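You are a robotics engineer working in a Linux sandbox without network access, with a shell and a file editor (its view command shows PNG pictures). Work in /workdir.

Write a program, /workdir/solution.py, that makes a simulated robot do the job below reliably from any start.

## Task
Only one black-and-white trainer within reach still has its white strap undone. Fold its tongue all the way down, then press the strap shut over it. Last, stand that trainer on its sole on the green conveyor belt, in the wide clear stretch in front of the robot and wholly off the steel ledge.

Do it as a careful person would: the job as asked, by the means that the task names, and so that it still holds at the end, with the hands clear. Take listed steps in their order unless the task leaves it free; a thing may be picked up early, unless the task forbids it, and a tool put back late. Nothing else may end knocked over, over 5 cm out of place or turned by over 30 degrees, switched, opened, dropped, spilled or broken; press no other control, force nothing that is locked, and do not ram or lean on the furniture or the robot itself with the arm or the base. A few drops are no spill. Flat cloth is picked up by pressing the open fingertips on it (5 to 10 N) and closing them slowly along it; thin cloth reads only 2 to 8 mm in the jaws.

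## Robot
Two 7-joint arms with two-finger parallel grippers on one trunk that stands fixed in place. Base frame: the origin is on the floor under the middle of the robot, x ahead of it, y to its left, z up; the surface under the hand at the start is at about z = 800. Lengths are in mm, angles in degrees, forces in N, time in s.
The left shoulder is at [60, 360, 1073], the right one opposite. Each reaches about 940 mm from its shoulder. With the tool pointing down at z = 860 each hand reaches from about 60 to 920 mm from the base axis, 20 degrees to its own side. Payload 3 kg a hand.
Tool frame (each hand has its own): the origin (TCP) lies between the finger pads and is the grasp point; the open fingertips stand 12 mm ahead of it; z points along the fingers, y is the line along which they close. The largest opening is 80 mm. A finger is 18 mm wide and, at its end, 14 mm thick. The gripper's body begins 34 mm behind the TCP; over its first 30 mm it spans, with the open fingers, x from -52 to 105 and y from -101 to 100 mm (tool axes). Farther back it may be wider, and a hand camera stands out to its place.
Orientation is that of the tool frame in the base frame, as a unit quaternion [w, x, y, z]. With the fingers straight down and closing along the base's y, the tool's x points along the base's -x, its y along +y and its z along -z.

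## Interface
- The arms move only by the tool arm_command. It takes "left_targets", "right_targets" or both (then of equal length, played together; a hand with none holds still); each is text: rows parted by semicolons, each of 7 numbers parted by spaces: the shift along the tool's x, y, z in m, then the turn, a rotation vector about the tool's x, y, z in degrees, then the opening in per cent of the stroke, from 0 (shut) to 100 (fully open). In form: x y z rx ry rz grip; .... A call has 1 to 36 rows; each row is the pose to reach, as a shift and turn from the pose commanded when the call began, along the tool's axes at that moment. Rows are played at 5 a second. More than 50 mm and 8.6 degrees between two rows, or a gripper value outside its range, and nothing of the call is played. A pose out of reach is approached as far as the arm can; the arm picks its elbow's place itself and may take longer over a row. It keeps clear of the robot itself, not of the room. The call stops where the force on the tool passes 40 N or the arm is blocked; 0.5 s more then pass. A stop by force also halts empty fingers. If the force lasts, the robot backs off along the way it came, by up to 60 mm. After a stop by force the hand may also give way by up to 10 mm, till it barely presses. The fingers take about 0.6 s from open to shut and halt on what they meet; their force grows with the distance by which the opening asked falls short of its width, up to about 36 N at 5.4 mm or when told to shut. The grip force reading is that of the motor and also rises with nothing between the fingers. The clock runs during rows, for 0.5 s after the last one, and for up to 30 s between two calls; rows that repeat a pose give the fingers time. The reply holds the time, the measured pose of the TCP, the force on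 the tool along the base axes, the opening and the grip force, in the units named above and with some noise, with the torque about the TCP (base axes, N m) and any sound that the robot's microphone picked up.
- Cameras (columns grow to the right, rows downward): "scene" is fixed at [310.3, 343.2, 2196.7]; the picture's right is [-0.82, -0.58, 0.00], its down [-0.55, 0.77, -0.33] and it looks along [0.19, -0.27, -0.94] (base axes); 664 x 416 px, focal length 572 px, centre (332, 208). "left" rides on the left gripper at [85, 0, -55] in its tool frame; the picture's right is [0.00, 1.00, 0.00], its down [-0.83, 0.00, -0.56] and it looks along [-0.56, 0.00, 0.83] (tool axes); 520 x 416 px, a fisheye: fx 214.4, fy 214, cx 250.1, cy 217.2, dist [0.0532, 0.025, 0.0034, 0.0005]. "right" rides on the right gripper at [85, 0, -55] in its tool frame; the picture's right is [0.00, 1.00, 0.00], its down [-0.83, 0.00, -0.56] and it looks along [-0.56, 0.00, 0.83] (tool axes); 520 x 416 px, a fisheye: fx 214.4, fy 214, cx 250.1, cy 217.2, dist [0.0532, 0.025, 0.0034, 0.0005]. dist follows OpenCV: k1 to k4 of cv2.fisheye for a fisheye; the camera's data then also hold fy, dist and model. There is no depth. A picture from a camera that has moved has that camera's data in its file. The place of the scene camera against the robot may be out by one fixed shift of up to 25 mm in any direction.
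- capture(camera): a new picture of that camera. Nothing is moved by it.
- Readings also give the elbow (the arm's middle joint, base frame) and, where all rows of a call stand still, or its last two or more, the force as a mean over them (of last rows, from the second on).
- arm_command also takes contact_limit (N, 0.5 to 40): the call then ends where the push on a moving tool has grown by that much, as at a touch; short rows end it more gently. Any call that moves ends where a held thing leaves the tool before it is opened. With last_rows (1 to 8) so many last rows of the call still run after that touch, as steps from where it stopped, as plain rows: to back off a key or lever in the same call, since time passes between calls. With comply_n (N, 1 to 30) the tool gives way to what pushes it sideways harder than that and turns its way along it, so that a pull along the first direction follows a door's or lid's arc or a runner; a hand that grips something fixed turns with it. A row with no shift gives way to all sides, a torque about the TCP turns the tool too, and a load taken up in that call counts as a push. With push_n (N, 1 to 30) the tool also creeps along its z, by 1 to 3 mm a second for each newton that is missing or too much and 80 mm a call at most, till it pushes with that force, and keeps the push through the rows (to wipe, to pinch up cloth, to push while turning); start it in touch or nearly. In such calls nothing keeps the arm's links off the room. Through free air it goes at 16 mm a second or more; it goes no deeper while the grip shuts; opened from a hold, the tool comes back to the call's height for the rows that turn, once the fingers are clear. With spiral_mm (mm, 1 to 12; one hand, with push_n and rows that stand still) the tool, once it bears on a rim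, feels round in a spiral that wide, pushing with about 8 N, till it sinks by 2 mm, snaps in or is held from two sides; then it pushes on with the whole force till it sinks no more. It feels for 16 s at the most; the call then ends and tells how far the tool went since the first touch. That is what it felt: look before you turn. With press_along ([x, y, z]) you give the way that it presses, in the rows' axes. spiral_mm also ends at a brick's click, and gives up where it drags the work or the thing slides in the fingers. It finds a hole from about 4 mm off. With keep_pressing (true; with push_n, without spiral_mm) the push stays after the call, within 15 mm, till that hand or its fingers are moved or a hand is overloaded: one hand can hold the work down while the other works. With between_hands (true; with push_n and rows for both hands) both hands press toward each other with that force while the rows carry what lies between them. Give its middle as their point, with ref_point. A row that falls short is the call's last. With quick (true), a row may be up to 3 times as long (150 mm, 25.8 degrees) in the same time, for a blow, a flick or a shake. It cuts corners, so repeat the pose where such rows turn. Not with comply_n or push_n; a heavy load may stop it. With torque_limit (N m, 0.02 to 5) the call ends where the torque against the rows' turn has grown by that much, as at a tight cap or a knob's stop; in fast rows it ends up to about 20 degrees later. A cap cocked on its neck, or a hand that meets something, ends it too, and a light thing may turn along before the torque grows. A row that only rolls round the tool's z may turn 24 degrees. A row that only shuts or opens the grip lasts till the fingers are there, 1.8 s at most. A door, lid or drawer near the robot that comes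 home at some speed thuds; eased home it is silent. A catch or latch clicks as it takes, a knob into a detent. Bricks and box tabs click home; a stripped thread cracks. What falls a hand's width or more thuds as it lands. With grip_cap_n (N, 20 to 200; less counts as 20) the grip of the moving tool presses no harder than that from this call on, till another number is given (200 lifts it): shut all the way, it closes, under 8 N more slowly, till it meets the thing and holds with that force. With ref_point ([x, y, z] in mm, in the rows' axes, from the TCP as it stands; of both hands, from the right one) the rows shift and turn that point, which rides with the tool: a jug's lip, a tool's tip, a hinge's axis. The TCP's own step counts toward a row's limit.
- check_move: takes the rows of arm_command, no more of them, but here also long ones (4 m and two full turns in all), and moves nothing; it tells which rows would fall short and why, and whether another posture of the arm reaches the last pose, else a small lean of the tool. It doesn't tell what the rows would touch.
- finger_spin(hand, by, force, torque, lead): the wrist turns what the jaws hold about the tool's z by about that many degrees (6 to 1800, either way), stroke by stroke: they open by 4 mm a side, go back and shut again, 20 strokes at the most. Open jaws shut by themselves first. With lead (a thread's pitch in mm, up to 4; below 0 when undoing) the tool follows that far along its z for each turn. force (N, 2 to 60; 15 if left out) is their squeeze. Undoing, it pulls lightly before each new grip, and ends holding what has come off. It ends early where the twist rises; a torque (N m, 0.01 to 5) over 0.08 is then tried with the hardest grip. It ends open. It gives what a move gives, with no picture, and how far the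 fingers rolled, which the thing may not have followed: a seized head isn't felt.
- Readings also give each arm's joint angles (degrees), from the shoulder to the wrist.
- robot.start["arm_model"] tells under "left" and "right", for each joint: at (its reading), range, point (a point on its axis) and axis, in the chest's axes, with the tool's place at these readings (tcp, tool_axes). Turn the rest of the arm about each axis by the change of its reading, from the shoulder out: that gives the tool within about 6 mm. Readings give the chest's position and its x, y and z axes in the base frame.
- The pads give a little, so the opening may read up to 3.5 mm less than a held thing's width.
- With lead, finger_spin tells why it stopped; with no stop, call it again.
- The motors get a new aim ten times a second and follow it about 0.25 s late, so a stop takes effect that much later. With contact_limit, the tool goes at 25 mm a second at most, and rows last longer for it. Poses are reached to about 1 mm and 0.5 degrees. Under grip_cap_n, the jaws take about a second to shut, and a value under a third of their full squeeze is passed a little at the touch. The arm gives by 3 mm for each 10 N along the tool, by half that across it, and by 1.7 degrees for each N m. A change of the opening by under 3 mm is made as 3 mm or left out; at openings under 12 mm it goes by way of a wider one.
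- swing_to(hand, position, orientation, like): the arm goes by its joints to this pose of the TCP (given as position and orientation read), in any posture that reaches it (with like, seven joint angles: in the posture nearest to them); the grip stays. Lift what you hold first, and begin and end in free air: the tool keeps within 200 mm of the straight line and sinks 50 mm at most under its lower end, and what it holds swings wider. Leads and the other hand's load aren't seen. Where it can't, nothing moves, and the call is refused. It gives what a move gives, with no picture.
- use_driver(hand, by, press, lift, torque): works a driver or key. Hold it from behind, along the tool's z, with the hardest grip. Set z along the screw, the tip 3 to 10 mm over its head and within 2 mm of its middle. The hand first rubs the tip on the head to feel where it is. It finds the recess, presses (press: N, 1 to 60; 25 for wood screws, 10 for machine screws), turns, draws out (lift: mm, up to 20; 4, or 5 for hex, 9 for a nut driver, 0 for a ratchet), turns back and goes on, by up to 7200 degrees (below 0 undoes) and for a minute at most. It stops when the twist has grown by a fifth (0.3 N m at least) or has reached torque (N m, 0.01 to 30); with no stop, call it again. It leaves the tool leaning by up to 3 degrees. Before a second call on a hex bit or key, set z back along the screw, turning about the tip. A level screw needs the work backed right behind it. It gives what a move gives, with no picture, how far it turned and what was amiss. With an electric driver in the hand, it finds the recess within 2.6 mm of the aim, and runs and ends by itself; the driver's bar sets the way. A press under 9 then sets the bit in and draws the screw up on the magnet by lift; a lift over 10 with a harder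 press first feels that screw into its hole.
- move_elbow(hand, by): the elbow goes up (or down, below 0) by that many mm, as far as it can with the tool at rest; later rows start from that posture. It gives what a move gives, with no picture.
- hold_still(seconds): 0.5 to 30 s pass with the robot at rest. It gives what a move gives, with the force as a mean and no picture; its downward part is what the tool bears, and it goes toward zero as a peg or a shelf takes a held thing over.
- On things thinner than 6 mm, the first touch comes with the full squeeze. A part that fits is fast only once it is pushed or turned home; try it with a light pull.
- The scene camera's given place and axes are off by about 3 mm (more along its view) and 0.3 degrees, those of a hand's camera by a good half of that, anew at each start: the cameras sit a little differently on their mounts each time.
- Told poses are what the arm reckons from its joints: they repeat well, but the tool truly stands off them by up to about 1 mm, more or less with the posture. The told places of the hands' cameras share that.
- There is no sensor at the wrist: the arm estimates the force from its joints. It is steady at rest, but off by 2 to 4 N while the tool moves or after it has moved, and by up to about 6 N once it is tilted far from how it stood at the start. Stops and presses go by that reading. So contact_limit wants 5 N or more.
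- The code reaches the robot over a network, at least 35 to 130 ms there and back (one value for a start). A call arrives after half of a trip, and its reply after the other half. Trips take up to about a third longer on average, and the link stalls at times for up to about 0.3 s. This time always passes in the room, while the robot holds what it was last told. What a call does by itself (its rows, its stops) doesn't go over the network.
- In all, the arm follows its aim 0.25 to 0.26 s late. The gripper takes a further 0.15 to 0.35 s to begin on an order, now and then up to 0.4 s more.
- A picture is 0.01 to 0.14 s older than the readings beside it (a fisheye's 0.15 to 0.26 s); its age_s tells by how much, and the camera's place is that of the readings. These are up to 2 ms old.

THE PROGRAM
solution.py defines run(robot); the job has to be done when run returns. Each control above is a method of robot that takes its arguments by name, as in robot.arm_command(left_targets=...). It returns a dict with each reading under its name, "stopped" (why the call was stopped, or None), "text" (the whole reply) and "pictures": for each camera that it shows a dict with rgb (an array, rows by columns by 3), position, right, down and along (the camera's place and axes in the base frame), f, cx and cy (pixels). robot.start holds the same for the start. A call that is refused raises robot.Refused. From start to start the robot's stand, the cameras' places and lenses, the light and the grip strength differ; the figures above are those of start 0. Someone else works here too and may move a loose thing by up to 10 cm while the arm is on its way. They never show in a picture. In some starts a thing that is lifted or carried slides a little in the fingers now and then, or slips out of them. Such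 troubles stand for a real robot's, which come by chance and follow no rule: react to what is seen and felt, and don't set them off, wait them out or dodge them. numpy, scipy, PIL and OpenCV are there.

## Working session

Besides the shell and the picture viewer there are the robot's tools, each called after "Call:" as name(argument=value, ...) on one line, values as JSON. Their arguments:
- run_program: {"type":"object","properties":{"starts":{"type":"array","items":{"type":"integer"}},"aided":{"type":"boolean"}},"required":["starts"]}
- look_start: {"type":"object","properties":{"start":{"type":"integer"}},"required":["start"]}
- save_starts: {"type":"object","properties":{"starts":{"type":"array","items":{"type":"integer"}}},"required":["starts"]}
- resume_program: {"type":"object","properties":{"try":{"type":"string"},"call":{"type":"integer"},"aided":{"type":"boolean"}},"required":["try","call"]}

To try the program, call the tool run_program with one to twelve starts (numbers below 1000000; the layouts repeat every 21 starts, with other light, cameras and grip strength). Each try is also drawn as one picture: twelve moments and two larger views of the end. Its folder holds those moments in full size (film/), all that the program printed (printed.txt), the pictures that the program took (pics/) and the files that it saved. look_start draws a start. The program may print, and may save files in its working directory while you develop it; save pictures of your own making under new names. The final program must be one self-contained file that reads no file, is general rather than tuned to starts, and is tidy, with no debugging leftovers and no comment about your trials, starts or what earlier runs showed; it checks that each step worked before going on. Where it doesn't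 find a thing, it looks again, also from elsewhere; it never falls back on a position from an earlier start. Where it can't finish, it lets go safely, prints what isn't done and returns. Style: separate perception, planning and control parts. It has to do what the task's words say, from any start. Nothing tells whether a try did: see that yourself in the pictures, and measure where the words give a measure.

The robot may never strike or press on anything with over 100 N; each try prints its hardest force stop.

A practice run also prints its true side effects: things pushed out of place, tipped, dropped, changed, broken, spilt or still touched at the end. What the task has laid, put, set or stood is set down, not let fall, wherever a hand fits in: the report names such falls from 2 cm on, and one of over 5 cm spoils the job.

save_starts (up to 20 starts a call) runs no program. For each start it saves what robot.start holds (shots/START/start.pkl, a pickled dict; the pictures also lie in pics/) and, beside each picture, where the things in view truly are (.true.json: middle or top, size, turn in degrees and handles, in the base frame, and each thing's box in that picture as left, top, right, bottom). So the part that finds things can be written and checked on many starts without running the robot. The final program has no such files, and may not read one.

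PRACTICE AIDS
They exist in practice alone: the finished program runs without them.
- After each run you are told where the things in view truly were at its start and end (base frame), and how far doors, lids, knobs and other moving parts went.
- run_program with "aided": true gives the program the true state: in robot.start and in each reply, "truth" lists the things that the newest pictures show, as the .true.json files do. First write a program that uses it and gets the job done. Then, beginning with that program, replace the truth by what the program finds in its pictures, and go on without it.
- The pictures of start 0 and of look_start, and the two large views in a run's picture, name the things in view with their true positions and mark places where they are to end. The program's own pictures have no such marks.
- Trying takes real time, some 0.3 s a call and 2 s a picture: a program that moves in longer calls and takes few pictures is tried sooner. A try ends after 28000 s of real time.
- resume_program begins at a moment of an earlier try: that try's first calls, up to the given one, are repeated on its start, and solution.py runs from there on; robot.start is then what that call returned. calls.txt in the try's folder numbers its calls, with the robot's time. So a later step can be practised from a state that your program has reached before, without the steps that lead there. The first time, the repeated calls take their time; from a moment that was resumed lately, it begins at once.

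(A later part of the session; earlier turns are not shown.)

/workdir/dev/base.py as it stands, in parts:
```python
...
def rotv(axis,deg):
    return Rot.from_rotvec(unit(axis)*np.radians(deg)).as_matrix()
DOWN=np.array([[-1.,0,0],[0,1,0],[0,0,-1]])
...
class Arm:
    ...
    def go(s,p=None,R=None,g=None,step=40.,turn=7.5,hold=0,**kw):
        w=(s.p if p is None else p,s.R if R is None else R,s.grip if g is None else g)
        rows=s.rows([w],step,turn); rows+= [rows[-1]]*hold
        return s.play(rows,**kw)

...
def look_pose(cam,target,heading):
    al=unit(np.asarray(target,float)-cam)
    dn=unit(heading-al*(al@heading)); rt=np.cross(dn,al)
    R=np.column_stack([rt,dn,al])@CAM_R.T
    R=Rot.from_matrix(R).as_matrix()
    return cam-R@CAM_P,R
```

Call:
run_program(starts=[0], aided=true)

```text
start 0: the program ran to its end; ended at 29 s after 28 calls; force stops 0; side effects: none; picture: runs/003_start0/film.png
truly, at the start (base frame, mm): shoe tongue middle [510.0, 39.0, 898.0], turned to 35.0 degrees (shut 0.0, open 75.0); hook-and-loop strap middle [484.0, -2.0, 891.0], turned to 60.0 degrees (shut 0.0, open 88.0); medium black-and-white left trainer middle [502.0, 42.0, 853.0], turned -115.0 degrees; conveyor belt top [850.0, 80.0, 800.0], turned -90.0 degrees; outer side of the collar middle [662.0, 326.0, 874.0], turned to -0.0 degrees (shut 0.0, open 28.0); shoe tongue middle [691.0, 357.0, 882.0], turned to -0.0 degrees (shut 0.0, open 75.0); inner side of the collar middle [657.0, 384.0, 874.0], turned to -0.0 degrees (shut 0.0, open 28.0); hook-and-loop strap middle [697.0, 376.0, 887.0], turned to -0.0 degrees (shut 0.0, open 88.0); inner side of the collar middle [649.0, 414.0, 874.0], turned to -0.0 degrees (shut 0.0, open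 28.0); hook-and-loop strap middle [687.0, 430.0, 887.0], turned to -0.0 degrees (shut 0.0, open 88.0); strap end middle [492.0, 15.0, 946.0], turned to 48.0 degrees (shut 0.0, open 70.0); strap end middle [701.0, 326.0, 873.0], turned to -0.0 degrees (shut 0.0, open 70.0); shoe tongue middle [677.0, 447.0, 882.0], turned to -0.0 degrees (shut 0.0, open 75.0); outer side of the collar middle [642.0, 472.0, 874.0], turned to -0.0 degrees (shut 0.0, open 28.0); large shoe form middle [457.0, 409.0, 883.0], turned -86.0 degrees; strap end middle [681.0, 480.0, 873.0], turned to -0.0 degrees (shut 0.0, open 70.0)
truly, at the end (base frame, mm): shoe tongue middle [510.0, 39.0, 898.0], turned to 35.0 degrees (shut 0.0, open 75.0); hook-and-loop strap middle [484.0, -2.0, 891.0], turned to 60.0 degrees (shut 0.0, open 88.0); medium black-and-white left trainer middle [502.0, 42.0, 853.0], turned -115.0 degrees; conveyor belt top [850.0, 80.0, 800.0], turned -90.0 degrees; strap end middle [492.0, 15.0, 946.0], turned to 48.0 degrees (shut 0.0, open 70.0); outer side of the collar middle [482.0, 83.0, 872.0], turned to -0.0 degrees (shut 0.0, open 28.0); inner side of the collar middle [458.0, 31.0, 872.0], turned to -0.0 degrees (shut 0.0, open 28.0); large shoe form middle [481.0, -397.0, 883.0], turned -94.0 degrees; medium shoe form middle [478.0, 260.0, 855.0], turned -67.0 degrees; large shoe form middle [481.0, -397.0, 875.0], turned -94.0 degrees; medium shoe form middle [478.0, 260.0, 848.0], turned -67.0 degrees; medium shoe form middle [478.0, 260.0, 841.0], turned -67.0 degrees; large shoe form middle [481.0, -397.0, 867.0], turned -94.0 degrees; medium shoe form middle [478.0, 260.0, 834.0], turned -67.0 degrees; medium shoe form middle [478.0, 260.0, 827.0], turned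 -67.0 degrees; large shoe form middle [481.0, -397.0, 860.0], turned -94.0 degrees
truly, parts that move: shoe tongue turns from 0 (shut) to 75 (open) degrees: 35 at the start, 35 to 35 on the way, 35 at the end; hook-and-loop strap turns from 0 (shut) to 88 (open) degrees: 60 at the start, 60 to 60 on the way, 60 at the end; outer side of the collar turns from 0 (shut) to 28 (open) degrees: -0 at the start, -0 to -0 on the way, -0 at the end; shoe tongue turns from 0 (shut) to 75 (open) degrees: -0 at the start, -0 to -0 on the way, -0 at the end; inner side of the collar turns from 0 (shut) to 28 (open) degrees: -0 at the start, -0 to -0 on the way, -0 at the end; hook-and-loop strap turns from 0 (shut) to 88 (open) degrees: -0 at the start, -0 to -0 on the way, -0 at the end; inner side of the collar turns from 0 (shut) to 28 (open) degrees: -0 at the start, -0 to -0 on the way, -0 at the end; hook-and-loop strap turns from 0 (shut) to 88 (open) degrees: -0 at the start, -0 to -0 on the way, -0 at the end
 69.3 1037.9] err=[-0.3  0.4  0.9] F=[-0.6 -0.6 -0.1] open=79.9 gf=0.0 stop=None pics=[]
     ["right joints allow a turn about the tool's z of: [40.0, -280.0]"]
shot 2 [ 444.   69. 1037.] 
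t=7.3 right p=[ 392.6   93.  1003.4] err=[-0.5  0.2  0.2] F=[ 1.1  1.8 -1.2] open=79.9 gf=0.1 stop=None pics=[]
     ["right joints allow a turn about the tool's z of: [10.0, -310.0]"]
shot 3 [ 393.   93. 1003.] 
t=9.5 right p=[ 447.5   22.4 1042.3] err=[-0.2  0.2 -0.6] F=[-1.1  0.  -0.3] open=79.9 gf=0.1 stop=None pics=[]
     ["right joints allow a turn about the tool's z of: [90.0, -230.0]"]
shot 4 [ 448.   22. 1043.] 
t=11.7 right p=[ 485.8    7.7 1019.8] err=[-0.   0.3 -0.5] F=[-0.9  0.8  1.3] open=79.9 gf=0.0 stop=None pics=[]
     ["right joints allow a turn about the tool's z of: [140.0, -190.0]"]
shot 5 [ 486.    7. 1020.] 
t=13.2 right p=[463.7 -40.  983.1] err=[-0.2 -0.3 -0.4] F=[-1.5 -0.1 -1.2] open=79.9 gf=0.0 stop=None pics=[]
     ["right joints allow a turn about the tool's z of: [170.0, -150.0]"]
shot 6 [464. -40. 984.] 
t=16.8 right p=[ 532.2   28.3 1038.4] err=[ 0.2  0.3 -0. ] F=[0.  0.2 0.1] open=79.9 gf=0.1 stop=None pics=[]
     ["right joints allow a turn about the tool's z of: [70.0, -310.0]"]
shot 7 [ 532.   28. 1038.] 
t=18.0 right p=[ 584.4    2.8 1023.3] err=[-0.6 -0.5 -0.5] F=[-0.3  1.1  1.9] open=79.9 gf=0.0 stop=None pics=[]
     ["right joints allow a turn about the tool's z of: [70.0, -300.0]"]
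shot 8 [ 585.    3. 1024.] 
t=20.6 right p=[ 449.5 -350.8 1149.4] err=[-0.5 -0.8 -0.6] F=[ 0.9  0.7 -0.1] open=79.9 gf=0.0 stop=None pics=[]
     ["right joints allow a turn about the tool's z of: [180.0, -270.0]"]
t=23.5 left p=[ 482.2   96.6 1042.5] err=[-0.   0.3 -0.4] F=[ 0.2 -1.9 -0.5] open=79.9 gf=0.1 stop=None pics=[]
     ["left joints allow a turn about the tool's z of: [170.0, -160.0]"]
shot 9 [ 482.   96. 1043.] 
t=25.7 left p=[ 518.2   76.4 1020.1] err=[ 0.  -0.2 -0.2] F=[-0.4 -0.5 -0.5] open=79.9 gf=0.1 stop=None pics=[]
     ["left joints allow a turn about the tool's z of: [120.0, -190.0]"]
shot 10 [ 518.   77. 1020.] 
t=27.3 left p=[540.4 124.8 996.5] err=[-0.3 -0.2  0.1] F=[ 0.1 -1.1  0.2] open=79.9 gf=0.1 stop=None pics=[]
     ["left joints allow a turn about the tool's z of: [100.0, -220.0]"]
shot 11 [541. 125. 996.] 
t=29.3 left p=[ 565.6   66.8 1030.7] err=[ 0.4 -0.3  0.1] F=[ 1.2 -0.1 -1.5] open=79.9 gf=0.1 stop=None pics=[]
     ["left joints allow a turn about the tool's z of: [90.0, -240.0]"]
shot 12 [ 565.   67. 1031.]
```

```bash
cd /workdir; ls -R runs/003_start0 | head -70; head -c 3000 runs/003_start0/printed.txt; cat runs/003_start0/calls.txt | cut -c1-200 | head; cat > dev/mont.py <<'E'
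import cv2,numpy as np,sys
def mont(ims,cols,out,scale=1):
    ims=[cv2.resize(i,None,fx=scale,fy=scale,interpolation=cv2.INTER_CUBIC) for i in ims]
    h=max(i.shape[0] for i in ims); w=max(i.shape[1] for i in ims)
    ims=[cv2.copyMakeBorder(i,0,h-i.shape[0],0,w-i.shape[1],cv2.BORDER_CONSTANT) for i in ims]
    while len(ims)%cols: ims.append(np.zeros_like(ims[0]))
    cv2.imwrite(out,np.vstack([np.hstack(ims[i:i+cols]) for i in range(0,len(ims),cols)]))
if __name__=='__main__':
    mont([cv2.imread(f) for f in sys.argv[4:]],int(sys.argv[2]),sys.argv[1],float(sys.argv[3]))
E
```

```text
runs/003_start0:
calls.txt
film
film.png
pics
printed.txt
shots.pkl
solution.py

runs/003_start0/film:
00_0s.png
01_6s.png
02_6s.png
03_12s.png
04_12s.png
05_17s.png
06_17s.png
07_24s.png
08_24s.png
09_29s.png
10_29s.png
11_29s.png

runs/003_start0/pics:
000_left.json
000_left.png
000_right.json
000_right.png
000_scene.json
000_scene.png
003_right.json
003_right.png
005_right.json
005_right.png
008_right.json
008_right.png
010_right.json
010_right.png
012_right.json
012_right.png
015_right.json
015_right.png
017_right.json
017_right.png
020_right.json
020_right.png
022_right.json
022_right.png
026_left.json
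026_left.png
028_left.json
028_left.png
030_left.json
030_left.png
033_left.json
033_left.png
dict_keys(['stopped', 'text', 'clock', 'left_position', 'left_orientation', 'left_contact_force', 'left_torque', 'left_opening', 'left_grasp_force', 'left_joint angles', 'left_elbow', 'right_position', 'right_orientation', 'right_contact_force', 'right_torque', 'right_opening', 'right_grasp_force', 'right_joint angles', 'right_elbow', 'chest position', 'chest axes', 'truth', 'pictures', 'arm_model'])
[{'name': 'shoe tongue', 'centre': [510.0, 39.0, 898.0], 'handles': [[502.0, 42.0, 924.0]], 'moves': 'turns', 'axis': [0.42, 0.91, 0.0], 'pivot': [530.0, 29.0, 868.0], 'now': 35.0, 'shut_open': [0.0, 75.0]}, {'name': 'hook-and-loop strap', 'centre': [484.0, -2.0, 891.0], 'handles': [[485.0, 0.0, 911.0]], 'moves': 'turns', 'axis': [0.91, -0.42, 0.0], 'pivot': [488.0, 6.0, 862.0], 'now': 60.0, 'shut_open': [0.0, 88.0]}, {'name': 'medium black-and-white left trainer', 'centre': [502.0, 42.0, 853.0], 'size': [86.0, 238.0, 106.0], 'yaw': -115.0, 'tilt': 0, 'foot_top_z': [800.0, 906.0]}, {'name': 'conveyor belt', 'top': [850.0, 80.0, 800.0], 'size': [400.0, 380.0], 'yaw': -90.0}, {'name': 'outer side of the collar', 'centre': [662.0, 326.0, 874.0], 'moves': 'turns', 'axis': [1.0, -0.02, -0.08], 'pivot': [668.0, 322.0, 859.0], 'now': -0.0, 'shut_open': [0.0, 28.0]}, {'name': 'shoe tongue', 'centre': [691.0, 357.0, 882.0], 'handles': [[668.0, 356.0, 899.0]], 'moves': 'turns', 'axis': [-0.07, 1.0, 0.0], 'pivot': [729.0, 360.0, 870.0], 'now': -0.0, 'shut_open': [0.0, 75.0]}, {'name': 'inner side of the collar', 'centre': [657.0, 384.0, 874.0], 'moves': 'turns', 'axis': [-0.98, -0.16, 0.08], 'pivot': [664.0, 389.0, 859.0], 'now': -0.0, 'shut_open': [0.0, 28.0]}, {'name': 'hook-and-loop strap',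 'centre': [697.0, 376.0, 887.0], 'handles': [[699.0, 358.0, 895.0]], 'moves': 'turns', 'axis': [-1.0, -0.07, 0.0], 'pivot': [696.0, 397.0, 864.0], 'now': -0.0, 'shut_open': [0.0, 88.0]}, {'name': 'inner side of the collar', 'centre': [649.0, 414.0, 874.0], 'moves': 'turns', 'axis': [1.0, 0.03, -0.08], 'pivot': [656.0, 410.0, 859.0], 'now': -0.0, 'shut_open': [0.0, 28.0]}, {'name': 'hook-and-loop strap', 'centre': [687.0, 430.0, 887.0], 'handles': [[685.0, 448.0, 895.0]], 'moves': 'turns', 'axis': [0.99, 0.12, 0.0], 'pivot': [690.0, 409.0, 864.0], 'now': -0.0, 'shut_open': [0.0, 88.0]}, {'name': 'strap end', 'centre': [492.0, 15.0, 946.0], 'moves': 'turns', 'axis': [0.91, -0.42, 0.0], 'pivot': [487.0, 4.0, 917.0], 'now': 48.0, 'shut_open': [0.0, 70.0]}, {'name': 'strap end', 'centre': [701.0, 326.0, 873.0], 'moves': 'turns', 'axis': [-1.0, -0.07, 0.0], 'pivot': [700.0, 350.0, 894.0], 'now': -0.0, 'shut_open': [0.0, 70.0]}, {'name': 'shoe tongue', 'centre': [677.0, 447.0, 882.0], 'handles': [[654.0, 444.0, 899.0]], 'moves': 'turns', 'axis': [-0.12, 0.99, 0.0], 'pivot': [714.0, 451.0, 870.0], 'now': -0.0, 'shut_open': [0.0, 75.0]}, {'name': 'outer side of the collar', 'centre': [642.0, 472.0, 874.0], 'moves': 'turns', 'axis': [-0.97, -0.21, 0.08], 'pivot': [648.0, 477.0, 8591 1.5 s arm_command
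2 3.3 s arm_command
3 3.3 s capture
4 4.5 s arm_command
5 4.5 s capture
6 5.9 s arm_command
7 5.9 s capture
8 7.3 s arm_command
9 7.3 s capture
10 9.5 s arm_command
```

```bash
cd /workdir; P=runs/003_start0/pics; python3 dev/mont.py tmp/a.png 2 1.8 $P/005_right.png $P/008_right.png $P/010_right.png $P/012_right.png;  python3 dev/mont.py tmp/b.png 2 1.8 $P/015_right.png $P/017_right.png $P/020_right.png $P/022_right.png; python3 dev/mont.py tmp/c.png 2 1.8 $P/026_left.png $P/028_left.png $P/030_left.png $P/033_left.png
```

```text
(no output)
```

View /workdir/tmp/a.png

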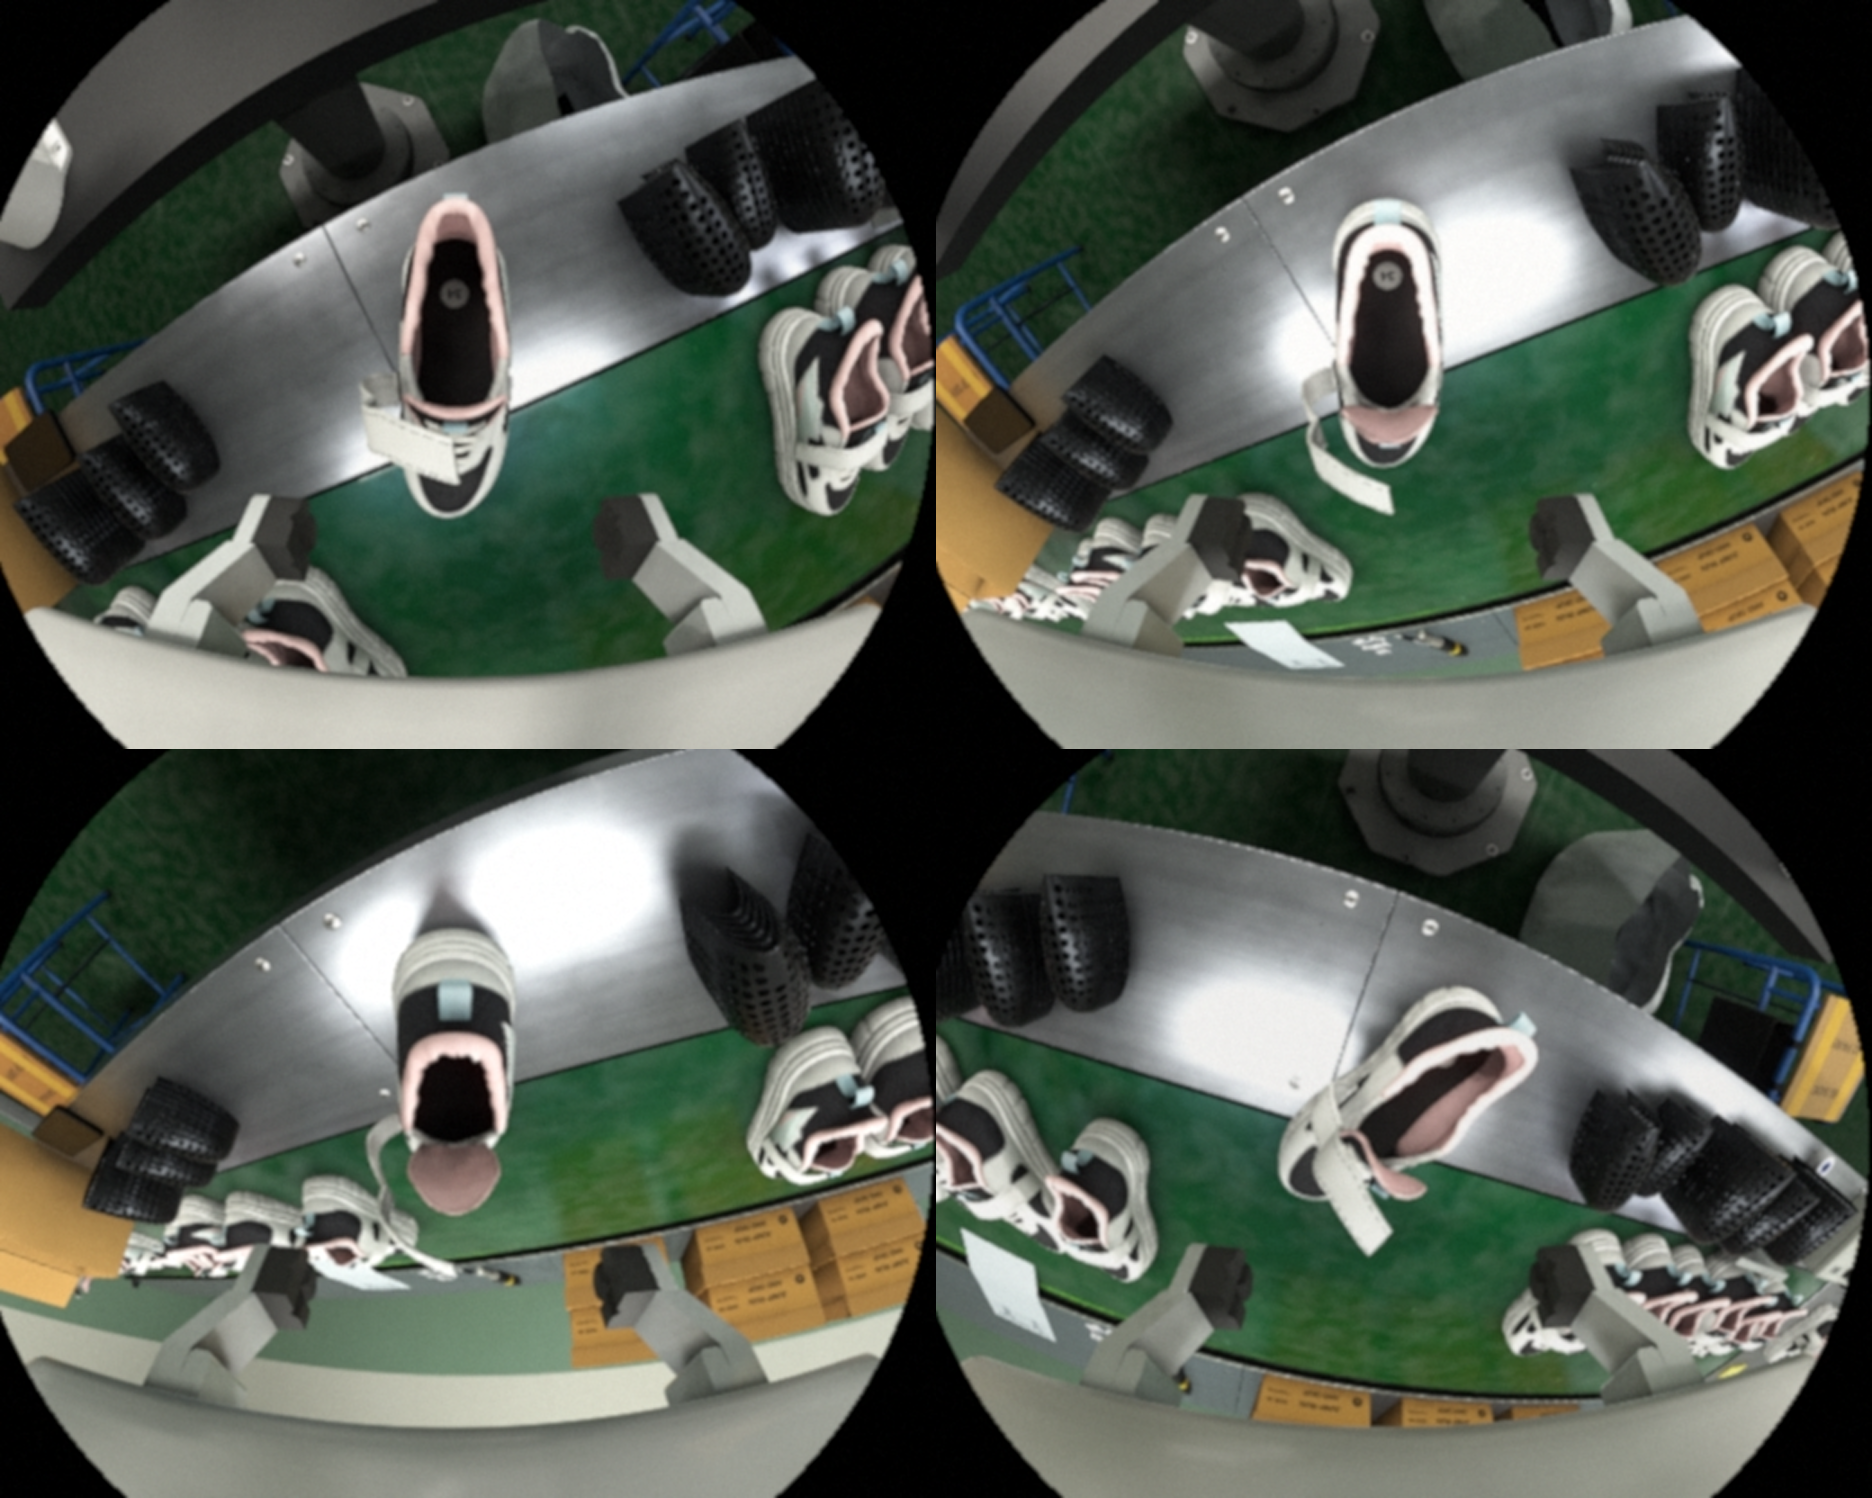

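View /workdir/tmp/b.png

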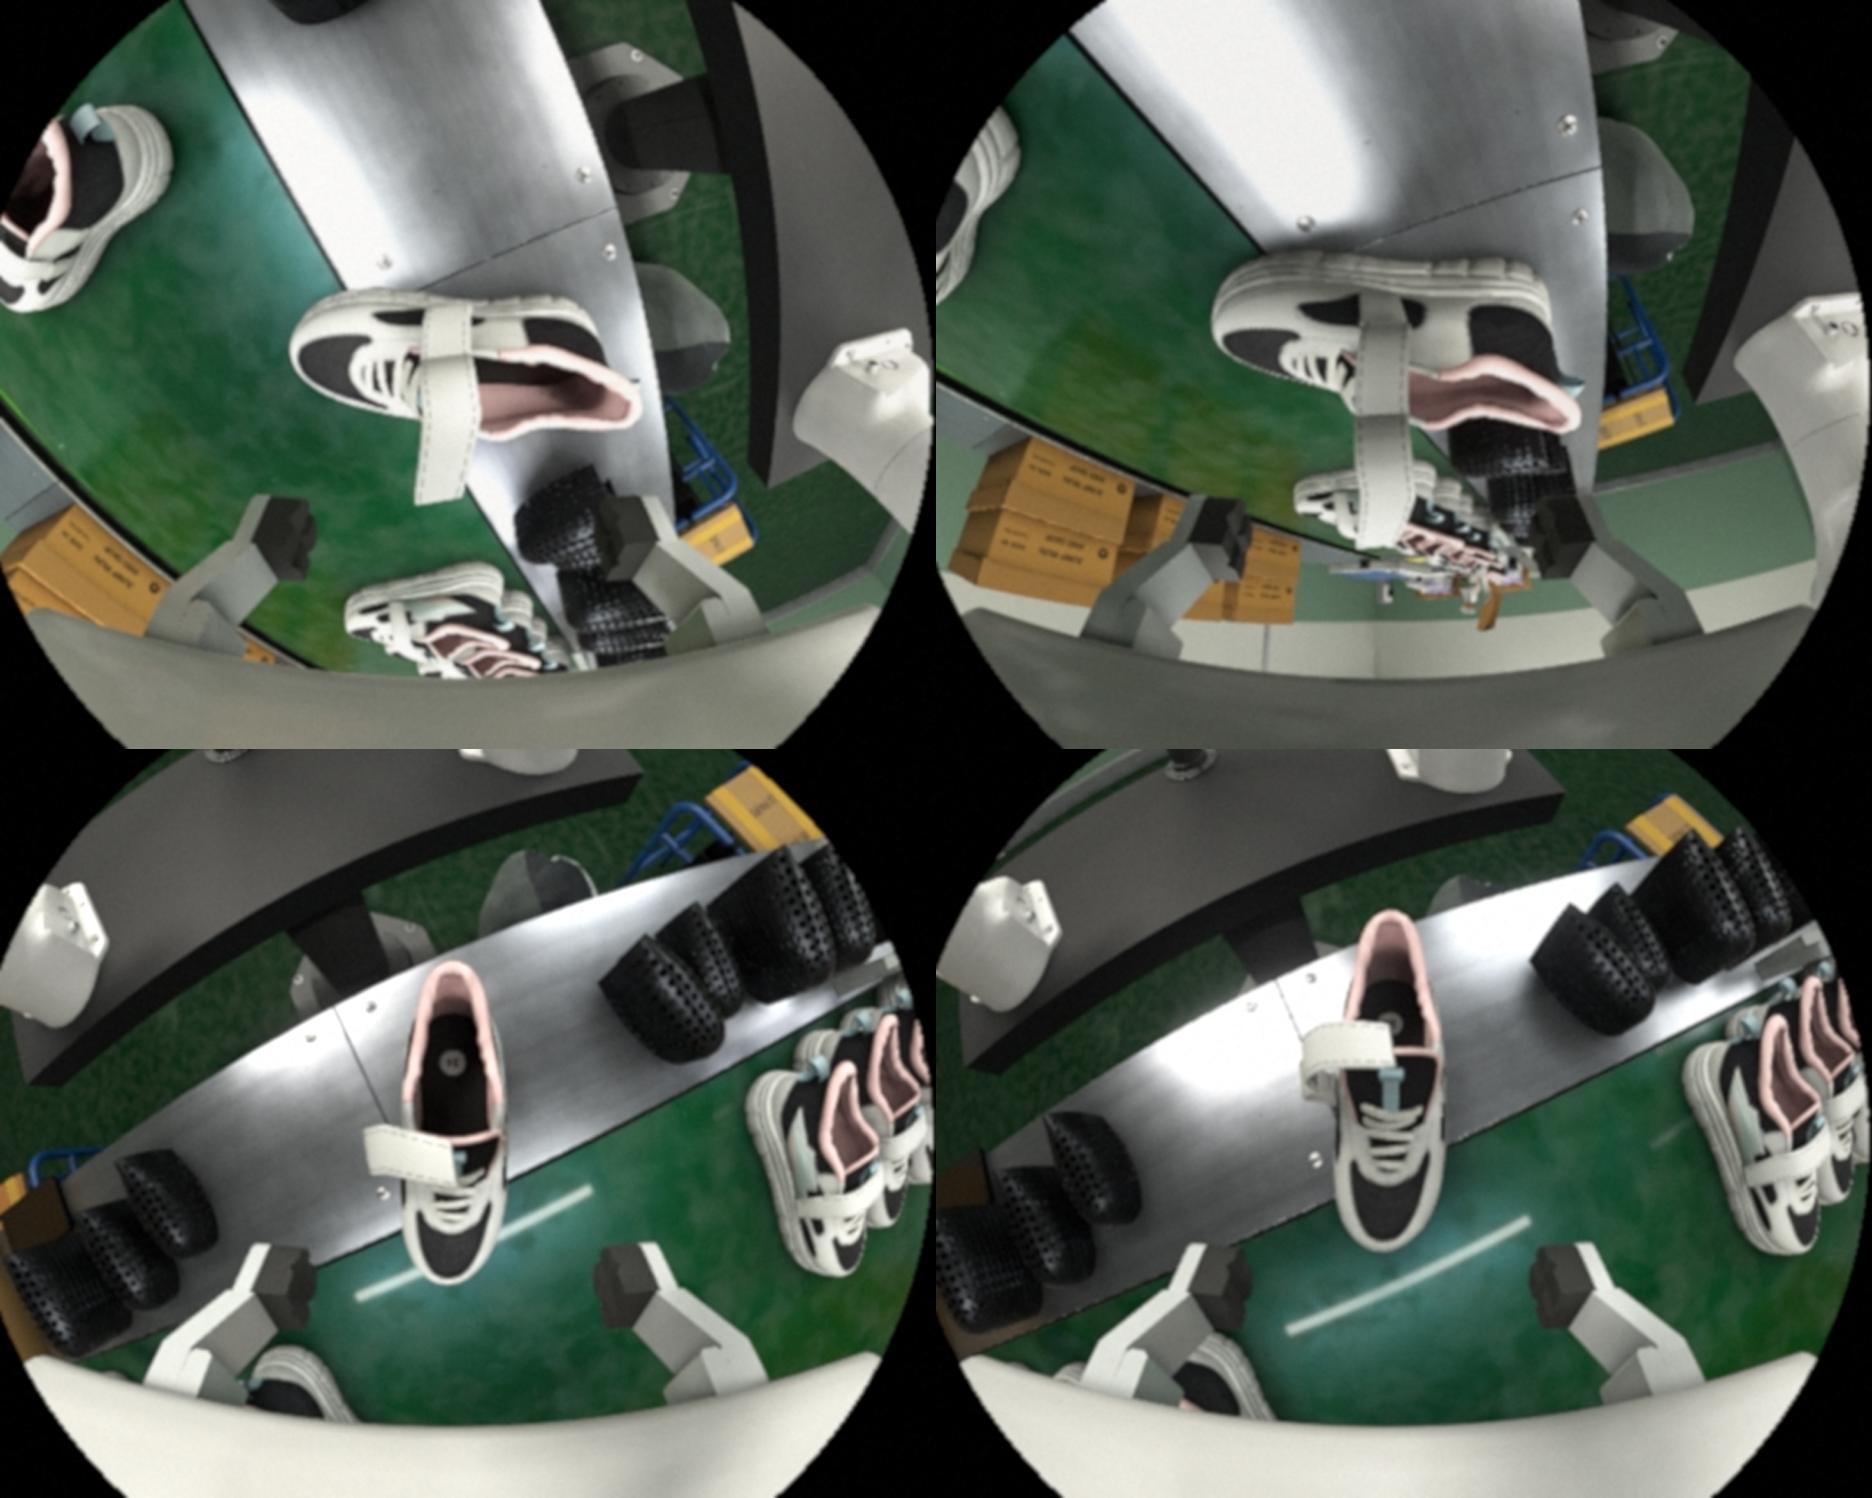

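View /workdir/tmp/c.png

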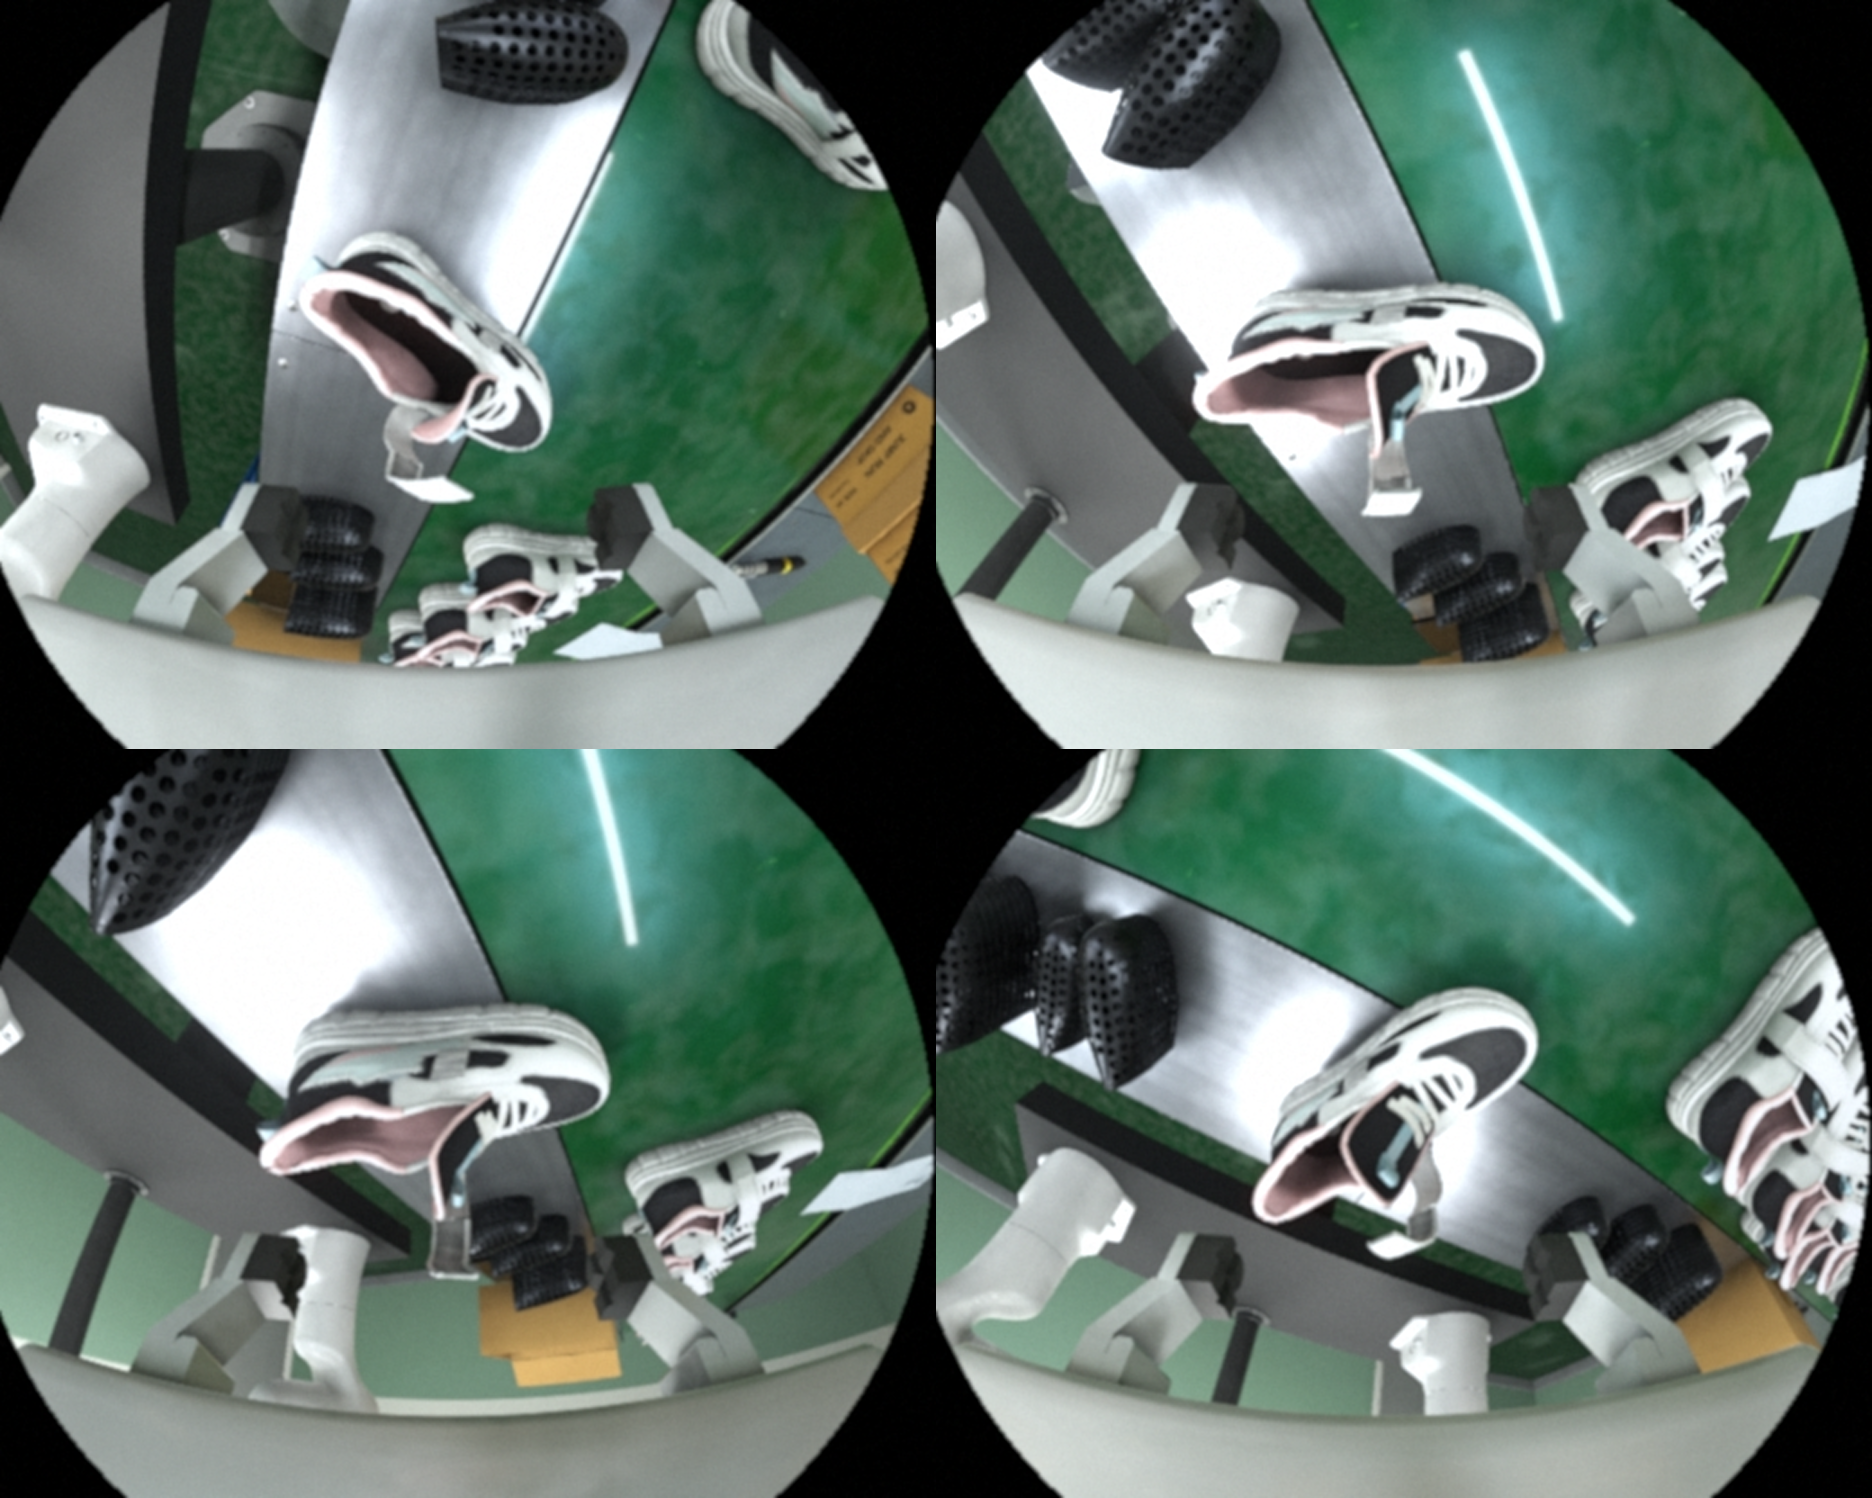

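```bash
cd /workdir; cat > dev/geo.py <<'E'
import numpy as np,cv2,pickle,json
def project(cam,P):
    d=np.asarray(P,float)-cam['position']
    x,y,z=d@cam['right'],d@cam['down'],d@cam['along']
    if cam.get('model')=='fisheye':
        r=np.hypot(x,y)+1e-9; th=np.arctan2(r,z); k=cam['dist']; t2=th*th
        s=th*(1+t2*(k[0]+t2*(k[1]+t2*(k[2]+t2*k[3]))))/r
        return np.stack([cam['cx']+cam['f']*x*s,cam['cy']+cam['fy']*y*s],-1)
    return np.stack([cam['cx']+cam['f']*x/z,cam['cy']+cam['f']*y/z],-1)
def ray(cam,px):
    px=np.asarray(px,float)
    x=(px[...,0]-cam['cx'])/cam['f']; y=(px[...,1]-cam['cy'])/cam.get('fy',cam['f'])
    if cam.get('model')=='fisheye':
        td=np.hypot(x,y)+1e-9; th=td.copy(); k=cam['dist']
        for _ in range(30):
            t2=th*th; th=0.5*th+0.5*td/(1+t2*(k[0]+t2*(k[1]+t2*(k[2]+t2*k[3]))))
        x,y,z=x/td*np.sin(th),y/td*np.sin(th),np.cos(th)
    else: z=np.ones_like(x)
    d=x[...,None]*cam['right']+y[...,None]*cam['down']+z[...,None]*cam['along']
    return d/np.linalg.norm(d,axis=-1,keepdims=True)
def load(png):
    c={k:(np.array(v) if isinstance(v,list) else v) for k,v in json.load(open(png[:-4]+'.json')).items()}
    c['rgb']=cv2.imread(png)[...,::-1].copy(); return c
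def plane(cam,o,a,b,ra,rb,s=4,grid=20):
    A=np.arange(ra[0],ra[1],1/s); B=np.arange(rb[1],rb[0],-1/s)
    P=o+A[None,:,None]*a+B[:,None,None]*b
    px=project(cam,P).astype(np.float32)
    im=cv2.remap(cam['rgb'][...,::-1].copy(),px[...,0],px[...,1],cv2.INTER_CUBIC)
    if grid:
        ov=im.copy()
        for x in range(int(np.ceil(ra[0]/grid))*grid,ra[1],grid):
            X=int((x-ra[0])*s); cv2.line(ov,(X,0),(X,im.shape[0]),(0,255,255),1); cv2.putText(im,str(x),(X+2,12),0,0.4,(0,0,255),1)
        for y in range(int(np.ceil(rb[0]/grid))*grid,rb[1],grid):
            Y=int((rb[1]-y)*s); cv2.line(ov,(0,Y),(im.shape[1],Y),(0,255,255),1); cv2.putText(im,str(y),(2,Y-2),0,0.4,(0,0,255),1)
        im=cv2.addWeighted(im,0.7,ov,0.3,0)
    return im
def frame(c,deg):
    u=np.array([np.cos(np.radians(deg)),np.sin(np.radians(deg)),0]); return np.array([c[0],c[1],800.]),u,np.array([-u[1],u[0],0]),np.array([0,0,1.])
E
cat > tmp/v.py <<'E'
import sys; sys.path.insert(0,'dev')
from geo import *; from mont import mont
S=pickle.load(open('runs/003_start0/shots.pkl','rb'))
c,u,v,z=frame((502,42),-25)
mont([plane(S[11],c,u,z,(-130,130),(0,190),3),plane(S[3],c+u*-10,v,z,(-130,130),(0,190),3),plane(S[7],c+z*80,u,v,(-130,130),(-95,95),3),plane(S[6],c-v*40,u,z,(-130,130),(0,190),3),plane(S[11],c+v*40,u,z,(-130,130),(0,190),3),plane(S[8],c+z*45,u,v,(-130,130),(-95,95),3)],2,'tmp/a.png')
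E
python3 tmp/v.py
```

```text
(no output)
```

View /workdir/tmp/a.png

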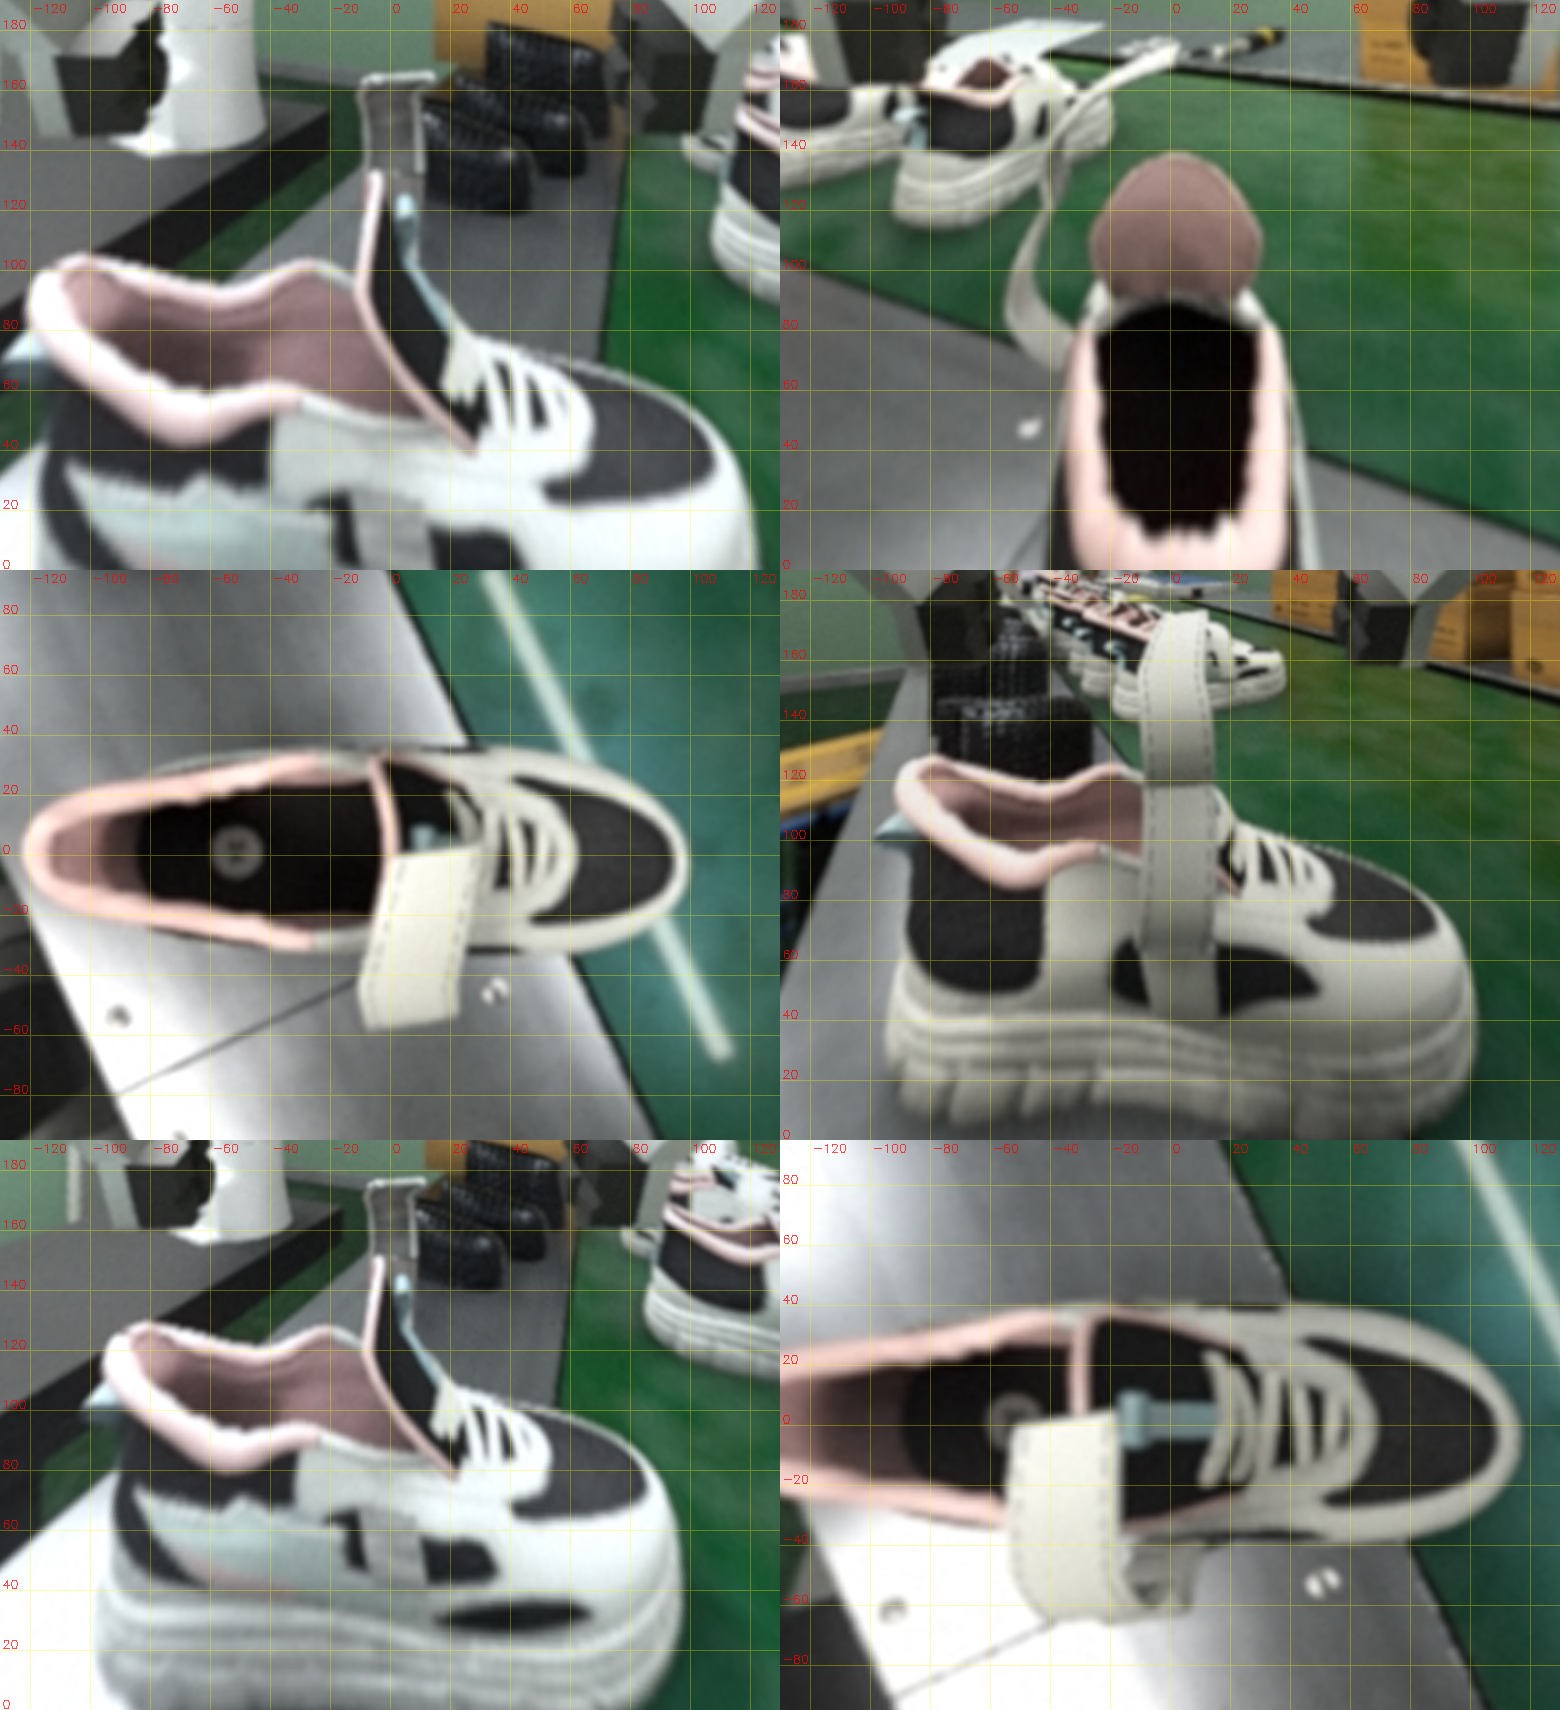

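```bash
cd /workdir; cat > tmp/v.py <<'E'
import sys; sys.path.insert(0,'dev')
from geo import *; from mont import mont
ims=[]
for s in (3,24):
    c=load(f'shots/{s}/pics/000_scene.png')
    ims.append(plane(c,np.array([0,0,800.]),np.array([0,-1.,0]),np.array([1.,0,0]),(-700,700),(250,1300),0.7,100))
mont(ims,2,'tmp/a.png')
E
python3 tmp/v.py
cat > dev/fing.py <<'E'
def run(robot):
    L=Arm(robot,'left',log); Rr=Arm(robot,'right',log)
    shots=[]
    def shoot(a,cam,tgt,head):
        p,R=look_pose(np.array(cam,float),tgt,np.array(head,float))
        a.go(p,R,hold=1)
        r=robot.capture(camera=a.side); shots.append((r['pictures'][a.side],Rr.mp,Rr.mR)); print('shot',len(shots)-1,np.round(p))
    Rr.go([600,-60,1150],rotv([0,0,1],90)@DOWN,0,hold=2)
    T=np.array([600,-60,1170.])
    L.go([600,400,1150],rotv([0,0,1],-90)@DOWN)
    shoot(L,[600,260,1200],T+[0,0,-90],[0,0,1])
    Rr.go(g=100,hold=4)
    shoot(L,[600,260,1200],T+[0,0,-90],[0,0,1])
    Rr.go([600,-60,1150],DOWN,0,hold=2)
    shoot(L,[600,260,1200],T+[0,0,-90],[0,0,1])
    pickle.dump(shots,open('shots.pkl','wb'))
E
cat dev/base.py dev/fing.py > solution.py
```

```text
(no output)
```

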